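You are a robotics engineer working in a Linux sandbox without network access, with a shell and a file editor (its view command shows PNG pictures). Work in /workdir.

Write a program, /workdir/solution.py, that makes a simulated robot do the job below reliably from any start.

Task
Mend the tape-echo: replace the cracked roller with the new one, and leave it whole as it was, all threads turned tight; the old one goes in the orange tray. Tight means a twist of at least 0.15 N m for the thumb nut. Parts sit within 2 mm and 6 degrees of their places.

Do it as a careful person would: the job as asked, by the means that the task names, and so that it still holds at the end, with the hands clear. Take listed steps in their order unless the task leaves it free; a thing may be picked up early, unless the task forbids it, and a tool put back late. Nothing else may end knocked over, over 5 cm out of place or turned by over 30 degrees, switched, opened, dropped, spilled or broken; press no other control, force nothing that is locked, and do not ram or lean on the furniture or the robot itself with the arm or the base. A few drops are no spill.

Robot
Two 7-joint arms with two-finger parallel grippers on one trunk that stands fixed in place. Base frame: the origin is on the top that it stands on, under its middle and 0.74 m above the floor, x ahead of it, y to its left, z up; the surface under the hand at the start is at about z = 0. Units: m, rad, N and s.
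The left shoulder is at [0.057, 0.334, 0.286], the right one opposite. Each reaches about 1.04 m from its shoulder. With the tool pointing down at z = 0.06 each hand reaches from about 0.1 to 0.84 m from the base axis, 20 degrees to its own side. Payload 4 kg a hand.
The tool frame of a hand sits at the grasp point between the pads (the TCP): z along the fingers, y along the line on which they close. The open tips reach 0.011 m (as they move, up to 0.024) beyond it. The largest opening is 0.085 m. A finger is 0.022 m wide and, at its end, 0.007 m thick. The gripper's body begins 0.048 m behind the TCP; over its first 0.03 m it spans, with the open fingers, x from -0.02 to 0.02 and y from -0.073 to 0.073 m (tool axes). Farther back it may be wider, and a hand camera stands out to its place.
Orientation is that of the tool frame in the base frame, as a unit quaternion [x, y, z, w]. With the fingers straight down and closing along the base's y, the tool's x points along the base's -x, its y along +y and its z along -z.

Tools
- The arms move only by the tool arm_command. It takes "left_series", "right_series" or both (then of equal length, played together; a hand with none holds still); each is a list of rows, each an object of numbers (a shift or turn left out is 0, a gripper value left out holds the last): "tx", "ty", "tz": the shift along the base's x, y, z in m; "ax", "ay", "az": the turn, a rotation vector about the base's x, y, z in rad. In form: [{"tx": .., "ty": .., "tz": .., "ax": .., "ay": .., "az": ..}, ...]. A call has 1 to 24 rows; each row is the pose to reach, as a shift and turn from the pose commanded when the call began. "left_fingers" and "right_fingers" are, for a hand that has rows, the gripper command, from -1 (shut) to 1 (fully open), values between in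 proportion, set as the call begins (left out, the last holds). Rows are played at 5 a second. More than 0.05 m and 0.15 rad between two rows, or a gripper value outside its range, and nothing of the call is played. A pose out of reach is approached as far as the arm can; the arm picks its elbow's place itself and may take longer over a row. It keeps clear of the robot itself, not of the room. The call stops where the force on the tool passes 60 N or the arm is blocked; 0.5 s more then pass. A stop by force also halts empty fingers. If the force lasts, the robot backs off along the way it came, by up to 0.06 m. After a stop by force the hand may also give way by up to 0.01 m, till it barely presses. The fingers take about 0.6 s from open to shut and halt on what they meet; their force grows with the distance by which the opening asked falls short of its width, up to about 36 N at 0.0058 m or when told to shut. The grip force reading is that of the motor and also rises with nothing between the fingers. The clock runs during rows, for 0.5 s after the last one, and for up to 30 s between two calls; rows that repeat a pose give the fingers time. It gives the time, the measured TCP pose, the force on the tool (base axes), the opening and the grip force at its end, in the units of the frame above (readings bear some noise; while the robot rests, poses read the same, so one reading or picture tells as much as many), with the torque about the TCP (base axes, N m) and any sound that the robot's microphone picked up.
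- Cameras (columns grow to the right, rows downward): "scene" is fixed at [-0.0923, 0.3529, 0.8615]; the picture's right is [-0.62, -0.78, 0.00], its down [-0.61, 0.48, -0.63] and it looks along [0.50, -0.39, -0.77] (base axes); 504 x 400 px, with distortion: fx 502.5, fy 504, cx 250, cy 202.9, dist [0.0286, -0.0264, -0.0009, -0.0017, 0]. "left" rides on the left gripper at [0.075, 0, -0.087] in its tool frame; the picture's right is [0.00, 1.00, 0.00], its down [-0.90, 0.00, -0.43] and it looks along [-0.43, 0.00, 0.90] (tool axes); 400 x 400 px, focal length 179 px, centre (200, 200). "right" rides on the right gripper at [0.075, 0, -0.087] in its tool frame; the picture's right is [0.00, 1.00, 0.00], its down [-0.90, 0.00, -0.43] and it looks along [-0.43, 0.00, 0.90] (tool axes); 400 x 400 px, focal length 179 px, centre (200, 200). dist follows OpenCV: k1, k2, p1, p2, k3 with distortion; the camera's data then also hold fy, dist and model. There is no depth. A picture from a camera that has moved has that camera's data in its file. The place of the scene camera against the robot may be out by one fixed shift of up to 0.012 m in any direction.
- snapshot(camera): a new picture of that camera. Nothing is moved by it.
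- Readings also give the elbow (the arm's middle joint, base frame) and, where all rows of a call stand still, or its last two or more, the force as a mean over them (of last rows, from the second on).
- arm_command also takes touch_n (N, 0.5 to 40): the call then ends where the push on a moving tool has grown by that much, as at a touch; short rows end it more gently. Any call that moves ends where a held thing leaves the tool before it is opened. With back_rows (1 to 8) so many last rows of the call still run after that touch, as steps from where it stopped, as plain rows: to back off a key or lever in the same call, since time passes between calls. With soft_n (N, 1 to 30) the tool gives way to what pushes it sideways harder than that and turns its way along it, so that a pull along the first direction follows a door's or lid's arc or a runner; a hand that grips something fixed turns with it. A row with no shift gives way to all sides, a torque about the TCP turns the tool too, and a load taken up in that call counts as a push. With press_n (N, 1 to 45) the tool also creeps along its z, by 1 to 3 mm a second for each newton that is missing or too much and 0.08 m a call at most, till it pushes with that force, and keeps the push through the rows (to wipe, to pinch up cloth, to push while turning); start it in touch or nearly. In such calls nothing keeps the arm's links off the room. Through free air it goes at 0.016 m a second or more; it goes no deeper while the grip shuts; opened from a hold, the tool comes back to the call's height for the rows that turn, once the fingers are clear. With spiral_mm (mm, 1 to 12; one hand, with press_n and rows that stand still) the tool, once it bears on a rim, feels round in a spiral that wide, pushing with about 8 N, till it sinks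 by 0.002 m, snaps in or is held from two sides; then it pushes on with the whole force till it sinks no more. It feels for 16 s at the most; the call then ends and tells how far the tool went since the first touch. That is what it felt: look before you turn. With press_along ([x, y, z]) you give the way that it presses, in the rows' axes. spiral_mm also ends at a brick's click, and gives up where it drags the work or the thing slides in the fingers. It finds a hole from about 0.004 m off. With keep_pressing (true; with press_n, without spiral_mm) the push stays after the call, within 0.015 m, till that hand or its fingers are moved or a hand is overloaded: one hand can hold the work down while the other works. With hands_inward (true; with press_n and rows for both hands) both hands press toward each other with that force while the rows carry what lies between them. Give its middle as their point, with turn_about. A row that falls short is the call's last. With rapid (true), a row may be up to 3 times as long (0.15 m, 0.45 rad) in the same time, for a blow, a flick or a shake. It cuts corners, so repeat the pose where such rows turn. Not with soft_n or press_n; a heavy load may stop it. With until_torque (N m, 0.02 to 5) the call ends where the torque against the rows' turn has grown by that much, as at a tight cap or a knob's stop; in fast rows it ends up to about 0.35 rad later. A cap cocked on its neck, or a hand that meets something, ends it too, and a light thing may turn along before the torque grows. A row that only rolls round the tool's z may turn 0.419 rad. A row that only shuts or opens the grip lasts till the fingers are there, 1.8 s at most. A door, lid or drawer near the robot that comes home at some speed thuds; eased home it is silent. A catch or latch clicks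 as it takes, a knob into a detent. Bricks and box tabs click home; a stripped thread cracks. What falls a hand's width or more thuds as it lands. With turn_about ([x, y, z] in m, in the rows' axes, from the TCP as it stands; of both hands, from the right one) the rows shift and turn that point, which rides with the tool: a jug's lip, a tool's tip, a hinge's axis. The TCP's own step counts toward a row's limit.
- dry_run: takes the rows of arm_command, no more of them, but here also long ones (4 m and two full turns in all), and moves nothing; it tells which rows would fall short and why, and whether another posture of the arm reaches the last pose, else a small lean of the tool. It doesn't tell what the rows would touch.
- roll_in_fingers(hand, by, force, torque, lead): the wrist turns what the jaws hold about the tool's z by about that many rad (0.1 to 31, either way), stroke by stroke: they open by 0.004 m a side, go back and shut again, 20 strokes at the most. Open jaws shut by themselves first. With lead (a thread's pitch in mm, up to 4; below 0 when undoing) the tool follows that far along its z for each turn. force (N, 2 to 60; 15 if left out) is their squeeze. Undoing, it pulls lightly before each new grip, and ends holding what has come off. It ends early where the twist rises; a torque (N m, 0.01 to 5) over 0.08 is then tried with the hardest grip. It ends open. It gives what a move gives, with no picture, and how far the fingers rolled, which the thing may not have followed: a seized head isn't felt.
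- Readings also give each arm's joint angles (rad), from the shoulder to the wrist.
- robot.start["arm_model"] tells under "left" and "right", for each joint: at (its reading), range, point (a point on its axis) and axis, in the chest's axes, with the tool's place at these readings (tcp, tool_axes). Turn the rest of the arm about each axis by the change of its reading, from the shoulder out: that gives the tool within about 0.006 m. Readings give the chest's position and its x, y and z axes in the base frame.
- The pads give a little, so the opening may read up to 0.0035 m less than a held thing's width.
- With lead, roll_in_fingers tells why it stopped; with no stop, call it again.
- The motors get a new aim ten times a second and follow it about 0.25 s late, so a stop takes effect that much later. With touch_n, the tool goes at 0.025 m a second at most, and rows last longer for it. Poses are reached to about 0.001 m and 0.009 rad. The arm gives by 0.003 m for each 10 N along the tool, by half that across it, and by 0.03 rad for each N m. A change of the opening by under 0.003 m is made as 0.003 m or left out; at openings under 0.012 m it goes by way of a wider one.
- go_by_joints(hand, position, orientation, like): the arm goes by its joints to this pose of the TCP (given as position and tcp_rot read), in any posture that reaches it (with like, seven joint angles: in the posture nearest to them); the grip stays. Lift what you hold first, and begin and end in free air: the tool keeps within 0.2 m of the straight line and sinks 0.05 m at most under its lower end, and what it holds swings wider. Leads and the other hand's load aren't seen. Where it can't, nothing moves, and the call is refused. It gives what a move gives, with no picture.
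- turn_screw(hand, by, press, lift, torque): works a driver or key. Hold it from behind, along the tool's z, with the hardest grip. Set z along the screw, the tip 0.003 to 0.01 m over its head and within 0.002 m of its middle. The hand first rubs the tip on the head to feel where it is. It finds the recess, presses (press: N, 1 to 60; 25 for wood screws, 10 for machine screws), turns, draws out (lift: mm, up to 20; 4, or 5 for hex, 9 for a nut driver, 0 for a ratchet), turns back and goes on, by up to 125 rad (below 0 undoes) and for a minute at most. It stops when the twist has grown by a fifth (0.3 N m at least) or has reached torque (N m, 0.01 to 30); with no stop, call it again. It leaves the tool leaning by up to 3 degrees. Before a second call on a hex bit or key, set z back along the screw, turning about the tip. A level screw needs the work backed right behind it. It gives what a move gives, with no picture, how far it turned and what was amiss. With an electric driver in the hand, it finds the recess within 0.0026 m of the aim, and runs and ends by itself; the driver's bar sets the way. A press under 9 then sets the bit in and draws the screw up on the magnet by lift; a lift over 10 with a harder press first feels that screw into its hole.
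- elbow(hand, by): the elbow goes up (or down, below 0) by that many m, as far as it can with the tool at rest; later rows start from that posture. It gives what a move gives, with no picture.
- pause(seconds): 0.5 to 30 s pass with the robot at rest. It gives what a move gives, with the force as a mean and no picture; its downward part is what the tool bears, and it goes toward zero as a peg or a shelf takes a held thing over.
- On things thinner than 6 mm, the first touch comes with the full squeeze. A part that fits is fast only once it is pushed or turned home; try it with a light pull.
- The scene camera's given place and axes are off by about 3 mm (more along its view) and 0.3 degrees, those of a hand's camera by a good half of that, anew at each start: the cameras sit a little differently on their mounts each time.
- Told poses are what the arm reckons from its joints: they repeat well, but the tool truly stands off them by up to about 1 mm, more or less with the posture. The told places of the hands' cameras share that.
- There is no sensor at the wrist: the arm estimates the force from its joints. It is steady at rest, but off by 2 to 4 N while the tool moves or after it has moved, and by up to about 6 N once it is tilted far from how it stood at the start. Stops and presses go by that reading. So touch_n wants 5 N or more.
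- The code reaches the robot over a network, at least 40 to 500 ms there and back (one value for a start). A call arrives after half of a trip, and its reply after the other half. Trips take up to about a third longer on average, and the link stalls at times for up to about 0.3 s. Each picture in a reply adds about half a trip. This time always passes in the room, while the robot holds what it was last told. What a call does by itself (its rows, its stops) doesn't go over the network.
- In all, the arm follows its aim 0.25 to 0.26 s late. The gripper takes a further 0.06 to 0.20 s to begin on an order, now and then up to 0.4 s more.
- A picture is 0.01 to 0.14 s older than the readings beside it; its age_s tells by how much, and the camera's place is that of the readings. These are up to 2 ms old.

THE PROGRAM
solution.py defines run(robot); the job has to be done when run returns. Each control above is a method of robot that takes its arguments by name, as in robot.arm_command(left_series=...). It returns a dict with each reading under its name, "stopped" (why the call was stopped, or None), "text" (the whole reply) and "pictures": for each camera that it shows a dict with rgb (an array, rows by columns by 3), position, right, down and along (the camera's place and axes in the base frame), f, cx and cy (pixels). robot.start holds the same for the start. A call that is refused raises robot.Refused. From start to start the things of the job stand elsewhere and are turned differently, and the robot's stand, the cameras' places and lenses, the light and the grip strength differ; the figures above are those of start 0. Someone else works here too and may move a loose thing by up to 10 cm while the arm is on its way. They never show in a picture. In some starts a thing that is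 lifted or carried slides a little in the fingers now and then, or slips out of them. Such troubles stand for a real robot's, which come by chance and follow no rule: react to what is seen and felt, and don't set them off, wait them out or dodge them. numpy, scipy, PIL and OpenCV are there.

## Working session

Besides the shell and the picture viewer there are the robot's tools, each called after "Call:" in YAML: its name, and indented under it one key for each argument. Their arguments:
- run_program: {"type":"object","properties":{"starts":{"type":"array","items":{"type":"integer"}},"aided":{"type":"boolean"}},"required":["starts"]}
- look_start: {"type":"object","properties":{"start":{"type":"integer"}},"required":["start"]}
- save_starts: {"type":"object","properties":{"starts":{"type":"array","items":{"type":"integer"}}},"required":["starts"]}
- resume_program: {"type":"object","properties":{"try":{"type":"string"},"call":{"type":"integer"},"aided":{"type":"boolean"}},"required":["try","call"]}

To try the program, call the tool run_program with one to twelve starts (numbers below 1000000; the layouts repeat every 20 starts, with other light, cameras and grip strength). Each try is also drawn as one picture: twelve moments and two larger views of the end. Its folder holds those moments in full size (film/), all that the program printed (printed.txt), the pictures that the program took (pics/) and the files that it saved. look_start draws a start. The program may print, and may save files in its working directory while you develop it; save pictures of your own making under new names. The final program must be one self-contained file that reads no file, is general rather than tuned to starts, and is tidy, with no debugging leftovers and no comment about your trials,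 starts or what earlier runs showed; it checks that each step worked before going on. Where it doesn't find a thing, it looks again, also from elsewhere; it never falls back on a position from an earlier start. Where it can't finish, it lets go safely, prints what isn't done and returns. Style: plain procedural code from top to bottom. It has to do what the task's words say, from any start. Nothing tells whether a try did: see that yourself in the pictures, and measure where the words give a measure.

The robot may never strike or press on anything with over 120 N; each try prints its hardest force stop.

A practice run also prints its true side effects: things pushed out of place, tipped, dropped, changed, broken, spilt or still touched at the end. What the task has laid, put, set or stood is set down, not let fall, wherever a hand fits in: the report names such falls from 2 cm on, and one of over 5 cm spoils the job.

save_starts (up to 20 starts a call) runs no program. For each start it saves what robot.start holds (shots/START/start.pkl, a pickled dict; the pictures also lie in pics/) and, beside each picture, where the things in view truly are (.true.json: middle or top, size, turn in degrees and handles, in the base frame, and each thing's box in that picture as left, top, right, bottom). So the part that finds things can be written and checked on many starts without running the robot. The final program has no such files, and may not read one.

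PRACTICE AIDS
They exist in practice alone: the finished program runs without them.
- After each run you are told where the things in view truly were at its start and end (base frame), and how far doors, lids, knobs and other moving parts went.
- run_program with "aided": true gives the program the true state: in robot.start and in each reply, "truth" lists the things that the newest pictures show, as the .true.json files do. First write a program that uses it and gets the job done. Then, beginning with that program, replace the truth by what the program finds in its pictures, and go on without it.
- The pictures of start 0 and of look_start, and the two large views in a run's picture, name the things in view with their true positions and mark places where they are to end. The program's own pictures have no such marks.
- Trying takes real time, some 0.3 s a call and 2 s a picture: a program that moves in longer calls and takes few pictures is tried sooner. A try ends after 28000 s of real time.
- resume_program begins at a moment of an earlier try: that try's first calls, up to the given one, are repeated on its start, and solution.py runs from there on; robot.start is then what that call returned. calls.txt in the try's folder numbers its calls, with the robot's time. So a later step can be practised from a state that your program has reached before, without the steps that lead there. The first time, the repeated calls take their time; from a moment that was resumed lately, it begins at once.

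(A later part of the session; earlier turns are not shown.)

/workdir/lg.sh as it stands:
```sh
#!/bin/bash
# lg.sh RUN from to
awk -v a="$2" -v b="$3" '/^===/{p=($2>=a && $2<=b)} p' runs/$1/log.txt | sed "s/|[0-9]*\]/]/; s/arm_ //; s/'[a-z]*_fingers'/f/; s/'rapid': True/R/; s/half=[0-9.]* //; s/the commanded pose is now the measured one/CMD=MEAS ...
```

```bash
cd /workdir && ls runs && ./lg.sh 013_start45 9 14 230
```

```text
002_start0
003_start0
004_start0
005_start0
006_start0
006_start8
007_start1
007_start11
007_start12
007_start14
007_start16
007_start17
007_start2
007_start3
007_start4
007_start6
007_start7
007_start8
008_start0
009_start0
010_start0
011_start0
012_start20
012_start22
012_start28
012_start37
013_start31
013_start42
013_start45
013_start48
=== 9 put the new roller on (after call 159)
160 [368.1] l n2 [0.3766,-0.206,0.1506] y=90.6 l=0.3 F=[1.1,-0.3,0.7] g=0.0436 ff=0.1  
161 [371.7] l n9 [0.3968,0.1967,0.1494] y=0.3 l=0.3 F=[0.1,1.5,-1.5] g=0.0436 ff=0.1 {R,f: 0.03} 
162 [373.8] l n2 [0.397,0.197,0.0657] y=0.3 l=0.4 F=[0.5,1.0,0.0] g=0.0436 ff=0.0 {f: 0.03} 
   SEE s024 new roller floors=[0.009] -> [0.3967,0.1978,0.009,0.0] [0.74] err=[0.7,-0.2] true=([0.396,0.198,0.015],0) 0.0s
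164 [375.7] l n1 [0.3969,0.1982,0.0659] y=0.3 l=0.3 F=[0.8,1.3,-0.5] g=0.0436 ff=0.0 {f: 0.03} 
   SEE s025 new roller floors=[0.009] -> [0.3967,0.1978,0.009,0.0] [0.74] err=[0.7,-0.2] true=([0.396,0.198,0.015],0) 0.0s
166 [378.1] l n1 [0.397,0.1985,0.0543] y=0.5 l=0.5 F=[1.7,2.3,0.0] g=0.0396 ff=0.1 {f: -0.07} 
167 [380.3] l n6 [0.3969,0.1978,0.0341] y=0.5 l=0.4 F=[0.9,2.2,-0.2] g=0.0396 ff=0.1 {'touch_n': 10} 
168 [381.9] l n2 [0.3969,0.1979,0.0342] y=0.5 l=0.4 F=[0.9,2.5,-0.1] g=0.0281 ff=37.0 {f: -1.0} 
169 [383.5] l n3 [0.3968,0.1977,0.0621] y=0.3 l=0.3 F=[1.4,0.7,-0.9] g=0.0281 ff=36.5  
170 [385.0] l n2 [0.3969,0.1979,0.1235] y=0.3 l=0.2 F=[0.7,0.4,-1.9] g=0.0281 ff=36.6  
171 [387.2] l n6 [0.2569,-0.0269,0.1229] y=-26.5 l=0.4 F=[2.0,2.6,0.3] g=0.0281 ff=36.5  
172 [388.4] l n1 [0.257,-0.0263,0.1215] y=-26.5 l=0.3 F=[1.9,2.2,1.2] g=0.0281 ff=37.0  
173 [390.4] l n10 [0.2569,-0.026,0.1108] y=-26.5 l=0.3 F=[0.9,0.9,1.4] g=0.0281 ff=36.5 {'touch_n': 7} ["stopped in row 5 (left hand): the force on the tool changed by as much as was asked; the commanded pose now lies on the row's
174 [409.3] l n1 [0.2567,-0.0265,0.0893] y=-26.9 l=0.2 F=[1.0,0.9,3.5] g=0.0281 ff=36.1 {'press_n': 9,'spiral_mm': 5} ['the left tool went since the first touch: [-0.0002,-0.0002,0.0]']
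175 [411.3] l n2 [0.2565,-0.0264,0.0892] y=-27.1 l=0.4 F=[-0.2,1.8,-1.1] g=0.0396 ff=0.0 {f: -0.07} 
176 [412.4] l n1 [0.2553,-0.0248,0.1167] y=-27.0 l=0.4 F=[1.6,2.8,-1.7] g=0.0396 ff=0.1  
177 [414.0] l n1 [0.2574,-0.0265,0.1213] y=-26.5 l=0.4 F=[2.5,3.1,-1.9] g=0.0436 ff=0.1 {f: 0.03} 
   SEE s026 new roller floors=[0.064] -> [0.2563,-0.0265,0.064,0.0] [0.68] err=[1.3,-0.5] true=([0.255,-0.026,0.07],0) 0.0s
179 [416.0] l n1 [0.2571,-0.0268,0.1212] y=-26.5 l=0.3 F=[2.5,2.9,-2.0] g=0.0436 ff=0.0 {f: 0.03} 
   SEE s027 new roller floors=[0.064] -> [0.2563,-0.0261,0.064,0.0] [0.7] err=[1.3,-0.1] true=([0.255,-0.026,0.07],0) 0.0s
=== 10 put the spacer back (after call 180)
181 [418.0] l n1 [0.2567,-0.0266,0.1499] y=-26.5 l=0.3 F=[0.6,1.4,0.0] g=0.0436 ff=0.0  
182 [419.9] l n4 [0.2081,0.0239,0.15] y=0.7 l=0.3 F=[2.0,1.2,-1.5] g=0.0347 ff=0.0 {f: -0.19} 
183 [421.1] l n1 [0.2079,0.0237,0.1102] y=0.2 l=0.3 F=[1.7,1.6,-0.2] g=0.0347 ff=0.1 {f: -0.19} 
   SEE s028 spacer floors=[0.059] -> [0.2091,0.0231,0.059,0.0] [0.74] err=[0.1,-0.9] true=([0.209,0.024,0.062],0) 0.0s
185 [422.9] l n1 [0.2091,0.0226,0.1098] y=0.5 l=0.3 F=[2.8,2.1,-1.1] g=0.0347 ff=0.1 {f: -0.19} 
   SEE s029 spacer floors=[0.059] -> [0.2091,0.0231,0.059,0.0] [0.74] err=[0.1,-0.9] true=([0.209,0.024,0.062],0) 0.0s
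187 [425.3] l n1 [0.2092,0.0231,0.1036] y=0.5 l=0.4 F=[2.6,0.2,-0.6] g=0.0308 ff=0.0 {f: -0.28} 
188 [427.5] l n6 [0.2096,0.0237,0.0834] y=0.5 l=0.4 F=[2.6,1.3,-0.9] g=0.0308 ff=0.0 {'touch_n': 10} 
189 [429.1] l n2 [0.2096,0.0236,0.0835] y=0.5 l=0.4 F=[2.6,1.4,-1.0] g=0.0176 ff=36.6 {f: -1.0} 
190 [430.6] l n3 [0.2089,0.0235,0.1122] y=0.5 l=0.4 F=[1.2,2.9,-0.6] g=0.0176 ff=36.7  
191 [431.8] l n1 [0.2095,0.0235,0.1225] y=0.6 l=0.4 F=[2.0,2.3,-1.2] g=0.0176 ff=36.9  
192 [433.6] l n4 [0.2573,-0.0272,0.1221] y=-26.5 l=0.3 F=[2.2,1.2,1.1] g=0.0176 ff=37.0  
193 [434.8] l n1 [0.2572,-0.0262,0.1203] y=-26.3 l=0.3 F=[2.5,1.4,1.9] g=0.0176 ff=37.0  
194 [436.7] l n7 [0.2564,-0.0262,0.1105] y=-26.5 l=0.3 F=[0.2,2.7,1.4] g=0.0176 ff=36.7 {'touch_n': 7} ["stopped in row 5 (left hand): the force on the tool changed by as much as was asked; the commanded pose now lies on the row's
195 [454.9] l n1 [0.2565,-0.0266,0.1005] y=-26.5 l=0.7 F=[0.7,9.6,6.1] g=0.0176 ff=36.6 {'press_n': 9,'spiral_mm': 5} ['the left tool went since the first touch: [-0.0003,-0.0009,-0.0001]']
196 [457.1] l n2 [0.2566,-0.0264,0.1005] y=-26.5 l=0.7 F=[1.5,-0.7,0.0] g=0.0308 ff=0.0 {f: -0.28} 
197 [458.4] l n1 [0.2562,-0.0312,0.1289] y=-27.1 l=0.7 F=[1.5,1.3,-0.8] g=0.0308 ff=0.1  
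198 [460.0] l n1 [0.2565,-0.0268,0.1273] y=-26.5 l=0.2 F=[1.1,0.4,0.2] g=0.0347 ff=0.1 {f: -0.19} 
   SEE s030 spacer floors=[0.076] -> [0.2565,-0.0258,0.076,0.0] [0.76] err=[0.5,0.2] true=([0.256,-0.026,0.079],0) 0.0s
200 [461.9] l n1 [0.2567,-0.0256,0.1271] y=-26.5 l=0.3 F=[0.8,0.4,0.6] g=0.0347 ff=0.0 {f: -0.19} 
   SEE s031 spacer floors=[0.076] -> [0.2557,-0.0262,0.076,0.0] [0.75] err=[-0.3,-0.2] true=([0.256,-0.026,0.079],0) 0.0s
=== 11 press the cap on (after call 201)
202 [463.7] l n1 [0.2561,-0.0257,0.1504] y=-26.5 l=0.3 F=[1.8,2.4,-1.3] g=0.0347 ff=0.0  
203 [465.5] l n4 [0.2086,-0.0166,0.1503] y=0.7 l=0.4 F=[3.2,1.8,-0.5] g=0.0317 ff=0.1 {f: -0.26} 
204 [466.6] l n1 [0.2079,-0.0163,0.1131] y=0.6 l=0.5 F=[0.2,2.2,-1.3] g=0.0317 ff=0.0 {f: -0.26} 
   SEE s032 cap floors=[0.059] -> [0.2093,-0.0165,0.059,0.0] [0.75] err=[0.3,-0.5] true=([0.209,-0.016,0.064],0) 0.0s
206 [468.5] l n1 [0.2099,-0.0163,0.1127] y=0.6 l=0.4 F=[1.2,2.2,-0.6] g=0.0317 ff=0.1 {f: -0.26} 
   SEE s033 cap floors=[0.059] -> [0.2097,-0.0165,0.059,0.0] [0.74] err=[0.7,-0.5] true=([0.209,-0.016,0.064],0) 0.0s
208 [470.9] l n1 [0.2088,-0.0168,0.1028] y=0.6 l=0.3 F=[1.2,-0.1,-0.9] g=0.0275 ff=0.1 {f: -0.36} 
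209 [472.8] l n5 [0.2101,-0.0161,0.0836] y=0.6 l=0.4 F=[1.3,1.2,0.9] g=0.0275 ff=0.0 {'touch_n': 10} 
210 [474.5] l n2 [0.2101,-0.0162,0.0837] y=0.6 l=0.4 F=[1.3,1.2,1.3] g=0.0151 ff=36.8 {f: -1.0} 
211 [476.1] l n3 [0.2098,-0.0165,0.1113] y=0.6 l=0.3 F=[2.1,-0.6,-0.7] g=0.0151 ff=37.4  
212 [477.3] l n1 [0.2093,-0.0165,0.1227] y=0.6 l=0.2 F=[1.9,1.6,-1.9] g=0.0151 ff=37.2  
213 [479.8] l n4 [0.2566,-0.0262,0.1223] y=-26.5 l=0.3 F=[-0.6,2.0,-1.7] g=0.0151 ff=37.0  
214 [481.0] l n1 [0.2565,-0.0262,0.1209] y=-27.0 l=0.3 F=[-0.7,2.5,-1.5] g=0.0151 ff=36.8  
215 [484.7] l n14 [0.2569,-0.0264,0.1059] y=-27.0 l=0.3 F=[-0.4,0.9,0.7] g=0.0151 ff=36.6 {'touch_n': 20} ['heard: snap',"stopped in row 14 (left hand): the force on the tool changed by as much as was asked; the commanded pose now
216 [486.3] l n2 [0.2561,-0.0261,0.1058] y=-26.9 l=0.2 F=[-0.2,2.0,0.6] g=0.0272 ff=0.0 {f: -0.36} 
217 [487.5] l n1 [0.2562,-0.0259,0.1358] y=-26.5 l=0.3 F=[0.2,0.9,-1.0] g=0.0272 ff=0.0  
218 [489.2] l n1 [0.2562,-0.0262,0.1358] y=-26.5 l=0.3 F=[0.3,0.6,-1.2] g=0.0311 ff=0.2 {f: -0.26} 
   SEE s034 cap floors=[0.082] -> [0.2561,-0.026,0.082,0.0] [0.67] err=[0.1,0.0] true=([0.256,-0.026,0.087],0) 0.0s
220 [491.0] l n1 [0.256,-0.0261,0.1358] y=-26.5 l=0.3 F=[0.9,1.0,-1.0] g=0.0311 ff=0.0 {f: -0.26} 
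   SEE s035 cap floors=[0.082] -> [0.2565,-0.026,0.082,0.0] [0.66] err=[0.5,0.0] true=([0.256,-0.026,0.087],0) 0.0s
=== 12 put the cover back (after call 221)
222 [493.0] l n1 [0.2559,-0.0263,0.1502] y=-26.5 l=0.3 F=[1.4,1.8,-1.4] g=0.0311 ff=0.0  
223 [495.5] l n4 [0.2064,-0.1915,0.1496] y=0.5 l=0.4 F=[1.4,2.1,0.4] g=0.0851 ff=0.0 {f: 1.0} 
224 [496.7] l n1 [0.2074,-0.1916,0.1097] y=0.5 l=0.3 F=[0.2,2.4,0.3] g=0.0851 ff=0.2 {f: 1.0} 
   SEE s036 cover floors=[0.009] -> [0.2071,-0.1925,0.009,0.0123] [] err=[1.1,-0.5] true=([0.206,-0.192,0.028],0) 0.4s
226 [499.7] l n1 [0.2074,-0.1924,0.1084] y=0.9 l=0.4 F=[0.1,1.5,-0.5] g=0.0851 ff=0.1 {f: 1.0} 
   SEE s037 cover floors=[0.009] -> [0.2072,-0.1924,0.009,0.0124] [] err=[1.2,-0.4] true=([0.206,-0.192,0.028],0) 0.4s
228 [502.4] l n1 [0.2068,-0.1924,0.0648] y=0.9 l=0.5 F=[1.3,1.3,0.7] g=0.0743 ff=0.0 {f: 0.74} 
229 [504.4] l n5 [0.2066,-0.1922,0.0445] y=0.8 l=0.3 F=[1.8,1.8,-0.5] g=0.0743 ff=0.0 {'touch_n': 10} 
230 [506.6] l n2 [0.2069,-0.1925,0.0453] y=0.8 l=0.3 F=[1.5,2.0,-0.4] g=0.056 ff=37.0 {f: -1.0} 
231 [508.2] l n3 [0.2069,-0.1925,0.0727] y=0.8 l=0.5 F=[3.0,-0.2,-2.3] g=0.056 ff=36.7  
SEAT [0.2633 0.0189 0.06   1.5779] 90.40527007202436
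232 [509.8] l n2 [0.2068,-0.1928,0.1582] y=0.7 l=0.3 F=[0.4,1.9,-2.0] g=0.056 ff=36.5  
233 [512.5] l n5 [0.2634,0.0174,0.1579] y=90.4 l=0.4 F=[2.7,1.2,-2.3] g=0.056 ff=36.4 {R} 
234 [514.4] l n1 [0.2638,0.0194,0.1255] y=90.4 l=0.1 F=[0.9,1.5,-0.3] g=0.056 ff=36.5  
235 [515.6] l n1 [0.2637,0.0193,0.1234] y=90.4 l=0.2 F=[1.4,0.6,-1.1] g=0.056 ff=36.7  
236 [516.8] l n1 [0.2637,0.0193,0.1231] y=90.4 l=0.2 F=[1.2,0.7,-1.2] g=0.056 ff=36.2  
   PROBE before (0,0,0) at [0.4 0.4] -0.0 z 27.1
237 [519.2] l n7 [0.2633,0.0187,0.1039] y=90.3 l=0.4 F=[2.7,2.0,-0.8] g=0.056 ff=36.9 {'touch_n': 6} 
   PROBE touch (0,0,0) at [ 0.  -0.2] -0.08 z 7.9
238 [520.4] l n1 [0.264,0.0185,0.1232] y=90.4 l=0.2 F=[2.5,1.9,-2.5] g=0.056 ff=36.7  
239 [521.5] l n1 [0.2639,0.0184,0.1228] y=90.3 l=0.2 F=[2.3,1.8,-2.4] g=0.056 ff=36.8  
   PROBE before (1,0,0) at [ 0.6 -0.5] -0.08 z 26.8
240 [523.9] l n7 [0.2642,0.019,0.104] y=90.4 l=0.2 F=[0.9,2.7,-2.0] g=0.056 ff=37.1 {'touch_n': 6} 
   PROBE touch (1,0,0) at [0.9 0.1] -0.0 z 8.0
241 [525.0] l n1 [0.2641,0.0193,0.1233] y=90.4 l=0.3 F=[1.2,2.0,-1.6] g=0.056 ff=36.7  
242 [526.3] l n1 [0.2625,0.0191,0.1229] y=90.3 l=0.2 F=[1.0,1.8,-1.8] g=0.056 ff=37.0  
   PROBE before (-1,0,0) at [-0.8  0.2] -0.08 z 26.9
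243 [528.7] l n7 [0.2627,0.0188,0.1046] y=90.3 l=0.2 F=[1.9,1.4,-1.4] g=0.056 ff=36.1 {'touch_n': 6} 
   PROBE touch (-1,0,0) at [-0.6 -0.1] -0.08 z 8.6
244 [529.9] l n1 [0.2625,0.0191,0.1232] y=90.3 l=0.2 F=[1.5,0.0,-0.9] g=0.056 ff=36.6  
245 [531.1] l n1 [0.2652,0.0188,0.1227] y=90.4 l=0.4 F=[0.8,0.2,-1.6] g=0.056 ff=36.6  
   PROBE before (2,0,0) at [ 1.9 -0.1] -0.0 z 26.7
246 [533.0] l n7 [0.2646,0.0186,0.1146] y=90.2 l=0.2 F=[-1.5,1.7,-0.7] g=0.056 ff=36.8 {'touch_n': 6} ["stopped in row 5 (left hand): the force on the tool changed by as much as was asked; the commanded pose now lies on the row's 
   PROBE touch (2,0,0) at [ 1.3 -0.3] -0.24 z 18.6
247 [534.1] l n1 [0.2654,0.0186,0.1237] y=90.4 l=0.1 F=[0.6,1.5,-1.4] g=0.056 ff=36.6  
248 [535.4] l n1 [0.2622,0.0192,0.1236] y=90.3 l=0.1 F=[0.9,2.3,-1.0] g=0.056 ff=37.1  
   PROBE before (-2,0,0) at [-1.1  0.3] -0.08 z 27.6
249 [537.7] l n7 [0.2625,0.0189,0.1051] y=90.3 l=0.5 F=[4.6,1.6,0.3] g=0.056 ff=37.0 {'touch_n': 6} 
   PROBE touch (-2,0,0) at [-0.8  0. ] -0.08 z 9.1
250 [538.9] l n1 [0.2609,0.0187,0.1231] y=90.3 l=0.4 F=[-0.8,0.9,-0.8] g=0.056 ff=36.6  
251 [540.0] l n1 [0.2641,0.0196,0.123] y=90.9 l=0.1 F=[-1.8,0.8,0.2] g=0.056 ff=36.7  
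   PROBE before (0,1,0) at [0.8 0.7] 0.49 z 27.0
252 [542.4] l n7 [0.2635,0.0195,0.1043] y=90.8 l=0.1 F=[1.7,3.1,0.9] g=0.056 ff=37.2 {'touch_n': 6} 
   PROBE touch (0,1,0) at [0.2 0.6] 0.41 z 8.3
253 [543.8] l n1 [0.2629,0.02,0.1231] y=90.3 l=0.2 F=[1.6,1.8,0.1] g=0.056 ff=36.9  
254 [545.0] l n1 [0.2633,0.0181,0.1229] y=90.3 l=0.0 F=[2.0,2.2,0.4] g=0.056 ff=36.5  
   PROBE before (0,-1,0) at [ 0.  -0.8] -0.08 z 26.9
255 [547.3] l n7 [0.2631,0.0181,0.1039] y=90.4 l=0.0 F=[1.1,3.0,-1.9] g=0.056 ff=36.3 {'touch_n': 6} 
   PROBE touch (0,-1,0) at [-0.2 -0.8] -0.0 z 7.9
256 [548.5] l n1 [0.2632,0.0179,0.1237] y=90.3 l=0.2 F=[-0.2,1.5,0.1] g=0.056 ff=36.7  
257 [549.7] l n1 [0.2632,0.0207,0.1227] y=90.4 l=0.0 F=[0.2,1.3,0.3] g=0.056 ff=36.7  
   PROBE before (0,2,0) at [-0.1  1.8] -0.0 z 26.7
258 [552.2] l n7 [0.2629,0.0199,0.1041] y=90.3 l=0.2 F=[1.1,-0.7,-1.1] g=0.056 ff=37.0 {'touch_n': 6} 
   PROBE touch (0,2,0) at [-0.4  1. ] -0.08 z 8.1
259 [553.4] l n1 [0.264,0.0214,0.1233] y=90.4 l=0.0 F=[1.9,0.6,-1.7] g=0.056 ff=36.6  
260 [554.6] l n1 [0.263,0.0171,0.1226] y=90.3 l=0.0 F=[1.7,0.2,-1.4] g=0.056 ff=35.8  
   PROBE before (0,-2,0) at [-0.3 -1.8] -0.08 z 26.6
261 [556.7] l n7 [0.2635,0.0165,0.1151] y=90.3 l=0.3 F=[0.1,0.5,-0.9] g=0.056 ff=36.9 {'touch_n': 6} ["stopped in row 5 (left hand): the force on the tool changed by as much as was asked; the commanded pose now lies on the row's l
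   PROBE touch (0,-2,0) at [ 0.2 -2.4] -0.08 z 19.1
262 [557.9] l n1 [0.2631,0.0168,0.1236] y=90.3 l=0.3 F=[1.0,0.9,0.4] g=0.056 ff=36.7  
263 [559.0] l n1 [0.2634,0.0197,0.1228] y=91.2 l=0.2 F=[1.3,1.7,1.1] g=0.056 ff=36.6  
   PROBE before (0,0,0.6) at [0.1 0.8] 0.81 z 26.8
264 [561.4] l n7 [0.2634,0.0188,0.1043] y=91.0 l=0.3 F=[2.2,0.9,0.0] g=0.056 ff=36.3 {'touch_n': 6} 
   PROBE touch (0,0,0.6) at [ 0.1 -0.1] 0.57 z 8.3
265 [562.5] l n1 [0.2629,0.0195,0.1228] y=91.5 l=0.4 F=[1.0,1.0,-0.3] g=0.056 ff=37.0  
266 [563.7] l n1 [0.2637,0.0192,0.1233] y=90.2 l=0.4 F=[1.2,1.3,-1.1] g=0.056 ff=36.6  
   PROBE before (0,0,-0.6) at [0.4 0.3] -0.24 z 27.3
267 [566.1] l n7 [0.2633,0.0186,0.1035] y=89.8 l=0.0 F=[2.0,1.7,-0.7] g=0.056 ff=37.0 {'touch_n': 6} 
   PROBE touch (0,0,-0.6) at [ 0.  -0.3] -0.57 z 7.5
268 [567.2] l n1 [0.2633,0.0191,0.123] y=89.8 l=0.0 F=[2.5,2.2,-0.4] g=0.056 ff=36.6  
269 [568.4] l n1 [0.2632,0.0189,0.1234] y=91.3 l=0.0 F=[2.2,3.3,-0.7] g=0.056 ff=36.4  
   PROBE before (0,0,1.2) at [-0.1  0. ] 0.89 z 27.4
270 [570.8] l n7 [0.2635,0.0185,0.1046] y=91.0 l=0.4 F=[2.1,2.1,2.5] g=0.056 ff=37.1 {'touch_n': 6} 
   PROBE touch (0,0,1.2) at [ 0.2 -0.4] 0.57 z 8.6
271 [572.0] l n1 [0.2634,0.0188,0.1231] y=92.1 l=0.0 F=[1.6,2.2,-1.0] g=0.056 ff=36.8  
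272 [573.2] l n1 [0.2631,0.0186,0.1222] y=89.2 l=0.2 F=[1.5,2.5,-1.3] g=0.056 ff=37.1  
   PROBE before (0,0,-1.2) at [-0.2 -0.3] -1.22 z 26.2
273 [575.6] l n7 [0.2633,0.019,0.1043] y=89.7 l=0.1 F=[0.4,0.9,-1.1] g=0.056 ff=36.4 {'touch_n': 6} 
   PROBE touch (0,0,-1.2) at [0.  0.1] -0.73 z 8.3
274 [576.9] l n1 [0.2628,0.0189,0.1227] y=88.5 l=0.1 F=[2.6,0.8,-1.6] g=0.056 ff=36.7  
275 [578.0] l n1 [0.2628,0.0189,0.123] y=91.8 l=0.2 F=[3.2,0.0,-1.6] g=0.056 ff=36.5  
276 [580.0] l n7 [0.2627,0.0187,0.115] y=91.6 l=0.2 F=[1.1,0.6,-0.6] g=0.056 ff=37.2 {'touch_n': 6} ["stopped in row 5 (left hand): the force on the tool changed by as much as was asked; the commanded pose now lies on the row's li
   PROBE touch (0,0,1.5) at [-0.6 -0.2] 1.22 z 19.0
277 [584.4] l n17 [0.2632,0.0185,0.1001] y=91.0 l=0.2 F=[1.3,0.5,3.5] g=0.056 ff=36.8 {'press_n': 6} 
   PROBE sweep (0,0,1.5) at [-0.1 -0.4] 0.57 z 4.1
   TRUTH [('head cover',[0.262,0.019,0.079],-89.0),('tape echo',[0.275,0.019,0.06],-90.0)]
279 [586.3] l n1 [0.2632,0.0196,0.1238] y=91.9 l=0.1 F=[2.5,2.5,-3.3] g=0.056 ff=36.7  
280 [587.5] l n1 [0.2655,0.0186,0.1234] y=90.9 l=0.1 F=[1.4,3.5,-2.0] g=0.056 ff=36.6  
281 [589.5] l n7 [0.2658,0.0182,0.1152] y=91.0 l=0.2 F=[0.5,2.6,0.0] g=0.056 ff=37.0 {'touch_n': 6} ["stopped in row 5 (left hand): the force on the tool changed by as much as was asked; the commanded pose now lies on the row's li
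   PROBE touch (2,0,0) at [ 2.5 -0.7] 0.57 z 19.2
282 [593.9] l n17 [0.2643,0.0194,0.101] y=90.3 l=0.2 F=[-1.5,0.3,0.6] g=0.056 ff=36.8 {'press_n': 6} 
   PROBE sweep (2,0,0) at [1.  0.5] -0.08 z 5.0
   TRUTH [('head cover',[0.263,0.02,0.08],-90.0),('tape echo',[0.275,0.019,0.06],-90.0)]
284 [595.7] l n1 [0.2653,0.0187,0.1243] y=90.8 l=0.4 F=[0.5,1.4,-0.7] g=0.056 ff=36.5  
285 [596.9] l n1 [0.2642,0.0214,0.1242] y=89.4 l=0.2 F=[0.2,0.8,-1.9] g=0.056 ff=37.5  
286 [599.0] l n7 [0.2643,0.0219,0.1151] y=89.2 l=0.4 F=[0.1,0.4,1.5] g=0.056 ff=36.3 {'touch_n': 6} ["stopped in row 6 (left hand): the force on the tool changed by as much as was asked; the commanded pose now lies on the row's li
   PROBE touch (1,2.2,-1) at [1. 3.] -1.22 z 19.1
287 [603.3] l n17 [0.2646,0.0208,0.1149] y=89.2 l=0.1 F=[0.2,1.3,3.7] g=0.056 ff=37.0 {'press_n': 6} 
   PROBE sweep (1,2.2,-1) at [1.3 1.9] -1.22 z 18.9
288 [607.6] l n17 [0.2644,0.0227,0.1148] y=89.2 l=0.1 F=[0.5,3.4,8.1] g=0.056 ff=36.0 {'press_n': 6} 
   PROBE sweep (1,2.2,-1) at [1.1 3.8] -1.22 z 18.8
289 [612.0] l n17 [0.264,0.0198,0.1038] y=89.7 l=0.3 F=[-1.3,1.8,2.2] g=0.056 ff=36.5 {'press_n': 6} 
   PROBE sweep (1,2.2,-1) at [0.7 0.9] -0.73 z 7.8
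   TRUTH [('head cover',[0.263,0.02,0.083],-90.0),('tape echo',[0.275,0.019,0.06],-90.0)]
291 [614.0] l n1 [0.2642,0.0195,0.1252] y=89.4 l=0.2 F=[0.8,1.8,0.7] g=0.056 ff=36.7  
292 [615.1] l n1 [0.2604,0.0183,0.1242] y=90.8 l=0.3 F=[0.5,2.4,-0.8] g=0.056 ff=36.7  
293 [617.4] l n7 [0.2612,0.018,0.115] y=91.0 l=0.4 F=[1.5,1.5,-1.7] g=0.056 ff=36.9 {'touch_n': 6} ["stopped in row 6 (left hand): the force on the tool changed by as much as was asked; the commanded pose now lies on the row's lin
   PROBE touch (-3,-1,0.5) at [-2.1 -0.9] 0.57 z 19.0
294 [621.8] l n17 [0.2625,0.0185,0.107] y=90.1 l=0.3 F=[4.8,3.6,2.9] g=0.056 ff=37.2 {'press_n': 6} 
   PROBE sweep (-3,-1,0.5) at [-0.8 -0.4] -0.32 z 11.0
295 [626.1] l n17 [0.2622,0.0179,0.1004] y=90.4 l=1.1 F=[4.9,2.3,6.6] g=0.056 ff=37.0 {'press_n': 6} 
   PROBE sweep (-3,-1,0.5) at [-1.1 -1. ] -0.0 z 4.4
   TRUTH [('head cover',[0.262,0.019,0.08],-90.0),('tape echo',[0.274,0.019,0.06],-90.0)]
297 [628.1] l n1 [0.2597,0.0195,0.1231] y=90.8 l=1.1 F=[-0.1,2.0,-1.1] g=0.056 ff=37.2  
298 [629.2] l n1 [0.2628,0.0188,0.1216] y=90.5 l=0.2 F=[-0.6,2.6,-1.5] g=0.056 ff=36.5  
299 [630.4] l n1 [0.2626,0.0181,0.1286] y=90.5 l=0.2 F=[1.2,2.9,-2.8] g=0.056 ff=36.8  
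300 [633.2] l n10 [0.263,0.0187,0.1006] y=90.3 l=0.4 F=[-0.1,1.9,-0.4] g=0.056 ff=37.1 {'touch_n': 7} ["stopped in row 9 (left hand): the force on the tool changed by as much as was asked; the commanded pose now lies on the row's 
301 [639.6] l n1 [0.2642,0.0195,0.0997] y=90.4 l=0.4 F=[-1.0,2.2,-0.5] g=0.056 ff=36.7 {'press_n': 9,'spiral_mm': 5} ['the left tool went since the first touch: [0.001,0.0016,-0.0002]','stopped in row 1 (left hand): it sank and be
302 [641.2] l n2 [0.2642,0.0195,0.0997] y=90.4 l=0.3 F=[-0.9,2.8,-0.4] g=0.0743 ff=0.0 {f: 0.74} 
303 [642.4] l n1 [0.2639,0.02,0.1297] y=90.4 l=0.3 F=[1.6,0.8,0.8] g=0.0743 ff=0.0  
304 [643.6] l n1 [0.2641,0.0196,0.16] y=90.4 l=0.2 F=[1.9,2.5,1.5] g=0.0851 ff=0.1 {f: 1.0} 
   SEE s042 cover floors=[0.06] -> [0.2643,0.0198,0.06,1.5775] [] err=[1.3,-0.2] true=([0.263,0.02,0.079],0) 0.4s
306 [645.9] l n1 [0.2641,0.0196,0.1595] y=90.4 l=0.3 F=[2.0,2.1,1.5] g=0.0851 ff=0.1 {f: 1.0} 
   SEE s043 cover floors=[0.06] -> [0.2643,0.0199,0.06,1.5782] [] err=[1.3,-0.1] true=([0.263,0.02,0.079],0) 0.4s
=== 13 screw the left nut on (after call 307)
308 [649.1] l n4 [0.2081,0.0994,0.1495] y=0.3 l=0.4 F=[0.7,1.8,-0.4] g=0.0396 ff=0.0 {R,f: -0.07} 
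309 [650.2] l n1 [0.2083,0.0988,0.1173] y=0.6 l=0.4 F=[1.8,3.5,1.3] g=0.0396 ff=0.0 {f: -0.07} 
   SEE s044 left nut floors=[0.059] -> [0.2066,0.0988,0.059,0.0] [0.59] err=[-0.4,-0.2] true=([0.207,0.099,0.066],0) 0.0s
311 [652.2] l n1 [0.2075,0.0988,0.1175] y=0.5 l=0.3 F=[1.8,3.6,1.2] g=0.0396 ff=0.0 {f: -0.07} 
   SEE s045 left nut floors=[0.059] -> [0.207,0.0984,0.059,0.0] [0.62] err=[-0.0,-0.6] true=([0.207,0.099,0.066],0) 0.0s
313 [654.5] l n1 [0.2066,0.0991,0.1053] y=0.6 l=0.4 F=[0.5,2.3,0.2] g=0.0356 ff=0.1 {f: -0.16} 
314 [656.7] l n6 [0.2067,0.0981,0.0849] y=0.6 l=0.5 F=[1.3,1.6,1.2] g=0.0356 ff=0.1 {'touch_n': 10} 
315 [658.3] l n2 [0.2068,0.098,0.0849] y=0.6 l=0.5 F=[1.3,1.5,1.2] g=0.0239 ff=36.9 {f: -1.0} 
316 [659.9] l n3 [0.2069,0.0989,0.1131] y=0.6 l=0.2 F=[2.3,0.5,-3.2] g=0.0239 ff=36.8  
317 [661.0] l n1 [0.207,0.0979,0.1478] y=0.5 l=0.5 F=[2.4,-1.2,0.3] g=0.0239 ff=36.4  
318 [665.0] l n11 [0.2631,0.1009,0.1481] y=242.9 l=0.6 F=[2.5,0.4,-1.0] g=0.0239 ff=36.9 {R} 
319 [666.2] l n1 [0.2631,0.1014,0.146] y=242.8 l=0.1 F=[3.7,-0.5,-1.0] g=0.0239 ff=36.9  
320 [668.4] l n6 [0.2632,0.1016,0.1298] y=242.8 l=0.1 F=[1.8,-0.8,0.2] g=0.0239 ff=36.5 {'touch_n': 7} ["stopped in row 6 (left hand): the force on the tool changed by as much as was asked; the commanded pose now lies on the row's
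321 [669.5] l n1 [0.2632,0.1016,0.1298] y=242.8 l=0.1 F=[1.6,2.2,3.3] g=0.0239 ff=36.6  
322 [675.1] l n16 [0.2627,0.1012,0.1278] y=-77.9 l=0.0 F=[-1.4,2.6,0.4] g=0.0236 ff=37.0 {R,f: -1.0} 
323 [676.2] l n1 [0.2627,0.1012,0.1278] y=-77.8 l=0.2 F=[0.1,1.8,-2.4] g=0.0236 ff=37.0  
324 [678.0] l n3 [0.2627,0.1012,0.1278] y=-77.7 l=0.1 F=[-0.1,2.5,0.0] g=0.0236 ff=36.9 {'touch_n': 8} ["stopped in row 3 (left hand): the force on the tool changed by as much as was asked; the commanded pose now lies on the row's
325 [679.1] l n1 [0.2627,0.1012,0.1278] y=-77.8 l=0.1 F=[0.3,1.8,-2.4] g=0.0236 ff=36.4  
326 [684.7] l n16 [0.2635,0.1002,0.1289] y=243.1 l=0.1 F=[0.3,-0.3,-0.5] g=0.0356 ff=0.2 {R,f: -0.16} 
327 [690.2] l n16 [0.2628,0.1006,0.127] y=-78.1 l=0.4 F=[-0.7,2.2,0.1] g=0.0232 ff=37.1 {R,f: -1.0} 
328 [695.9] l n16 [0.2635,0.1006,0.1279] y=242.9 l=0.2 F=[1.4,2.0,0.5] g=0.036 ff=0.1 {R,f: -0.16} 
329 [701.6] l n16 [0.2631,0.101,0.126] y=-78.2 l=0.2 F=[-0.2,2.4,-1.2] g=0.0236 ff=36.9 {R,f: -1.0} 
330 [707.3] l n16 [0.2632,0.1007,0.1274] y=243.1 l=0.1 F=[0.9,0.2,0.9] g=0.0353 ff=0.2 {R,f: -0.16} 
331 [712.9] l n16 [0.2631,0.1009,0.1251] y=-78.1 l=0.4 F=[-1.9,2.0,0.5] g=0.0239 ff=36.7 {R,f: -1.0} 
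332 [718.9] l n16 [0.2629,0.1011,0.1258] y=243.1 l=0.1 F=[3.9,1.8,-1.2] g=0.0356 ff=0.1 {R,f: -0.16} 
333 [724.7] l n16 [0.2633,0.1013,0.1242] y=-78.1 l=0.3 F=[-0.1,1.6,0.2] g=0.0232 ff=36.7 {R,f: -1.0} 
334 [730.5] l n16 [0.263,0.1009,0.1249] y=243.1 l=0.3 F=[2.8,1.7,-0.2] g=0.036 ff=0.1 {R,f: -0.16} 
335 [736.3] l n16 [0.2635,0.1011,0.1231] y=-78.0 l=0.3 F=[-0.6,1.2,2.1] g=0.0232 ff=36.2 {R,f: -1.0} 
336 [741.9] l n16 [0.2634,0.1001,0.1243] y=243.2 l=0.3 F=[0.2,1.2,-0.1] g=0.036 ff=0.0 {R,f: -0.16} 
337 [747.7] l n16 [0.2632,0.1027,0.1225] y=-64.8 l=0.1 F=[-0.7,6.3,1.0] g=0.0236 ff=36.9 {R,f: -1.0} 
338 [751.5] l n9 [0.2629,0.1012,0.1229] y=82.6 l=0.1 F=[0.8,2.0,-0.6] g=0.0353 ff=0.1 {R,f: -0.16} 
339 [762.8] roll l n0 [0.2637,0.1007,0.1224] y=77.0 l=0.2 F=[-0.9,0.4,-0.9] g=0.0353 ff=0.0 {'by': 10,'torque': 0.22,'lead': 1.0} ['fingers rolled: 0.035','strokes: 2','stopped: the twist at the wrist rose to the torque asked for'
340 [764.2] l n2 [0.2637,0.1007,0.1224] y=77.0 l=0.2 F=[-0.8,0.4,-0.7] g=0.0353 ff=0.0 {f: -0.16} 
341 [765.3] l n1 [0.2637,0.1009,0.1532] y=77.1 l=0.3 F=[1.8,1.4,-0.3] g=0.0353 ff=0.0  
342 [766.5] l n1 [0.2639,0.1006,0.157] y=76.9 l=0.4 F=[1.7,1.7,1.2] g=0.0353 ff=0.0  
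343 [768.6] l n4 [0.264,0.1015,0.1572] y=0.1 l=0.2 F=[2.2,0.3,-0.5] g=0.04 ff=0.1 {R,f: -0.07} 
   SEE s046 left nut floors=[0.098] -> [0.2633,0.1011,0.098,0.0] [0.71] err=[0.3,-0.9] true=([0.263,0.102,0.105],0) 0.0s
345 [770.5] l n1 [0.2627,0.1015,0.157] y=0.2 l=0.2 F=[2.4,0.3,-0.5] g=0.04 ff=0.0 {f: -0.07} 
   SEE s047 left nut floors=[0.098] -> [0.2637,0.1015,0.098,0.0] [0.67] err=[0.7,-0.5] true=([0.263,0.102,0.105],0) 0.0s
=== 14 screw the right nut on (after call 346)
347 [773.7] l n4 [0.2092,-0.0601,0.1495] y=0.3 l=0.0 F=[1.4,2.3,1.0] g=0.04 ff=0.1 {f: -0.07} 
348 [775.6] l n1 [0.2094,-0.0614,0.1187] y=0.3 l=0.0 F=[1.9,1.6,-0.3] g=0.04 ff=0.1 {f: -0.07} 
   SEE s048 right nut floors=[0.059] -> [0.2092,-0.0612,0.059,0.0] [0.58] err=[0.2,-1.2] true=([0.209,-0.06,0.066],0) 0.0s
350 [777.5] l n1 [0.2095,-0.0613,0.1185] y=0.3 l=0.0 F=[2.0,1.5,-0.3] g=0.04 ff=0.1 {f: -0.07} 
   SEE s049 right nut floors=[0.059] -> [0.2088,-0.0608,0.059,0.0] [0.57] err=[-0.2,-0.8] true=([0.209,-0.06,0.066],0) 0.0s
352 [780.0] l n1 [0.2088,-0.0611,0.1047] y=0.3 l=0.0 F=[0.7,1.6,0.8] g=0.036 ff=0.1 {f: -0.16} 
353 [781.9] l n5 [0.209,-0.0615,0.0848] y=0.3 l=0.0 F=[1.3,2.5,1.1] g=0.036 ff=0.1 {'touch_n': 10} 
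354 [783.6] l n2 [0.2089,-0.0613,0.0844] y=0.3 l=0.1 F=[1.9,2.5,1.3] g=0.0232 ff=36.8 {f: -1.0} 
355 [785.4] l n3 [0.2087,-0.0611,0.1133] y=0.3 l=0.0 F=[1.6,0.7,0.7] g=0.0232 ff=37.2  
356 [786.7] l n1 [0.2089,-0.0616,0.1484] y=0.3 l=0.1 F=[1.3,0.6,-0.9] g=0.0232 ff=36.6  
357 [791.3] l n11 [0.2643,-0.0629,0.1482] y=242.9 l=0.4 F=[1.7,0.4,0.3] g=0.0232 ff=36.3 {R} 
358 [792.4] l n1 [0.2639,-0.0639,0.1459] y=243.3 l=0.2 F=[1.4,0.3,0.6] g=0.0232 ff=36.8  
359 [794.7] l n6 [0.2639,-0.0618,0.1293] y=243.3 l=0.1 F=[2.5,3.3,1.4] g=0.0232 ff=36.5 {'touch_n': 7} ["stopped in row 6 (left hand): the force on the tool changed by as much as was asked; the commanded pose now lies on the row's
360 [796.0] l n1 [0.2639,-0.0618,0.1293] y=243.3 l=0.1 F=[2.2,3.9,3.3] g=0.0232 ff=36.7  
361 [801.7] l n16 [0.2634,-0.062,0.1273] y=-78.4 l=0.2 F=[-0.5,4.3,-1.1] g=0.0232 ff=36.8 {R,f: -1.0} 
362 [802.8] l n1 [0.2635,-0.062,0.1273] y=-78.4 l=0.2 F=[-0.4,3.2,-3.3] g=0.0232 ff=36.9  
363 [804.6] l n3 [0.2635,-0.0621,0.1273] y=-78.4 l=0.2 F=[-0.3,3.1,-3.8] g=0.0232 ff=36.9 {'touch_n': 8} ["stopped in row 3 (left hand): the force on the tool changed by as much as was asked; the commanded pose now lies on the row
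364 [805.8] l n1 [0.2635,-0.0621,0.1273] y=-78.0 l=0.2 F=[-0.1,4.5,-5.1] g=0.0232 ff=36.5  
365 [812.5] l n16 [0.2634,-0.0635,0.1279] y=243.3 l=0.3 F=[0.5,1.3,1.5] g=0.036 ff=0.1 {R,f: -0.16} 
366 [818.6] l n16 [0.2636,-0.063,0.1266] y=-78.1 l=0.4 F=[-0.3,2.3,-0.4] g=0.0236 ff=37.1 {R,f: -1.0} 
367 [824.4] l n16 [0.2636,-0.0637,0.127] y=243.3 l=0.1 F=[0.6,1.1,-0.7] g=0.0353 ff=0.1 {R,f: -0.16} 
368 [830.5] l n16 [0.2637,-0.0627,0.1259] y=-78.4 l=0.3 F=[0.9,2.1,0.4] g=0.0239 ff=37.2 {R,f: -1.0} 
369 [836.6] l n16 [0.2638,-0.0633,0.1265] y=242.9 l=0.2 F=[3.2,1.6,-1.3] g=0.0356 ff=0.0 {R,f: -0.16} 
370 [842.7] l n16 [0.2637,-0.0629,0.1248] y=-78.0 l=0.2 F=[-2.4,1.9,-0.5] g=0.0232 ff=36.5 {R,f: -1.0} 
371 [848.9] l n16 [0.2637,-0.0629,0.1259] y=243.2 l=0.2 F=[0.1,2.4,-1.2] g=0.036 ff=0.1 {R,f: -0.16} 
372 [855.0] l n16 [0.2636,-0.0629,0.1239] y=-78.2 l=0.2 F=[-0.2,1.5,-1.4] g=0.0236 ff=36.3 {R,f: -1.0} 
373 [861.0] l n16 [0.2641,-0.0625,0.1244] y=242.9 l=0.1 F=[2.7,1.8,0.3] g=0.036 ff=0.0 {R,f: -0.16} 
374 [866.9] l n16 [0.2637,-0.0629,0.1231] y=-78.3 l=0.1 F=[-0.3,2.7,0.0] g=0.0239 ff=37.1 {R,f: -1.0} 
375 [872.7] l n16 [0.2633,-0.0636,0.1239] y=243.2 l=0.2 F=[-0.1,1.9,-1.4] g=0.0356 ff=0.0 {R,f: -0.16} 
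376 [878.4] l n16 [0.2639,-0.063,0.1224] y=-63.2 l=0.2 F=[-1.3,2.1,0.5] g=0.0236 ff=37.3 {R,f: -1.0} 
377 [881.9] l n9 [0.2636,-0.0635,0.1228] y=82.5 l=0.3 F=[1.4,2.4,-0.5] g=0.0353 ff=0.0 {R,f: -0.16} 
378 [901.3] roll l n0 [0.2639,-0.0627,0.1224] y=24.2 l=0.3 F=[1.5,2.5,-1.4] g=0.0353 ff=0.2 {'by': 10,'torque': 0.22,'lead': 1.0} ['fingers rolled: 1.815','strokes: 3','stopped: the twist at the wrist rose to the torque asked for'
379 [902.7] l n2 [0.2639,-0.0627,0.1224] y=24.2 l=0.3 F=[1.8,2.6,-1.4] g=0.0353 ff=0.0 {f: -0.16} 
380 [904.8] l n1 [0.2638,-0.0629,0.1514] y=24.2 l=0.3 F=[3.1,1.0,0.6] g=0.0353 ff=0.1  
381 [906.0] l n1 [0.2637,-0.0625,0.1565] y=24.2 l=0.4 F=[3.4,1.0,-0.2] g=0.0353 ff=0.0  
382 [907.5] l n3 [0.2636,-0.0626,0.1569] y=0.5 l=0.4 F=[2.2,0.8,0.6] g=0.04 ff=0.0 {f: -0.07} 
   SEE s050 right nut floors=[0.098] -> [0.2635,-0.0627,0.098,0.0] [0.65] err=[0.5,-0.7] true=([0.263,-0.062,0.105],0) 0.0s
384 [909.5] l n1 [0.2638,-0.0628,0.1566] y=0.7 l=0.3 F=[2.3,1.0,0.2] g=0.04 ff=0.0 {f: -0.07} 
   SEE s051 right nut floors=[0.098] -> [0.2635,-0.0631,0.098,0.0] [0.62] err=[0.5,-1.1] true=([0.263,-0.062,0.105],0) 0.0s
PRINT The echo is mended.
386 [911.7] l n2 [0.2632,-0.0628,0.1569] y=0.7 l=0.3 F=[2.3,0.9,0.3] g=0.052 ff=0.2 {f: 0.22} 
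387 [913.2] l n3 [0.2632,-0.0623,0.2501] y=0.7 l=0.3 F=[0.6,2.5,-0.2] g=0.052 ff=0.1  
PRINT calls 387 clock 913.2
```

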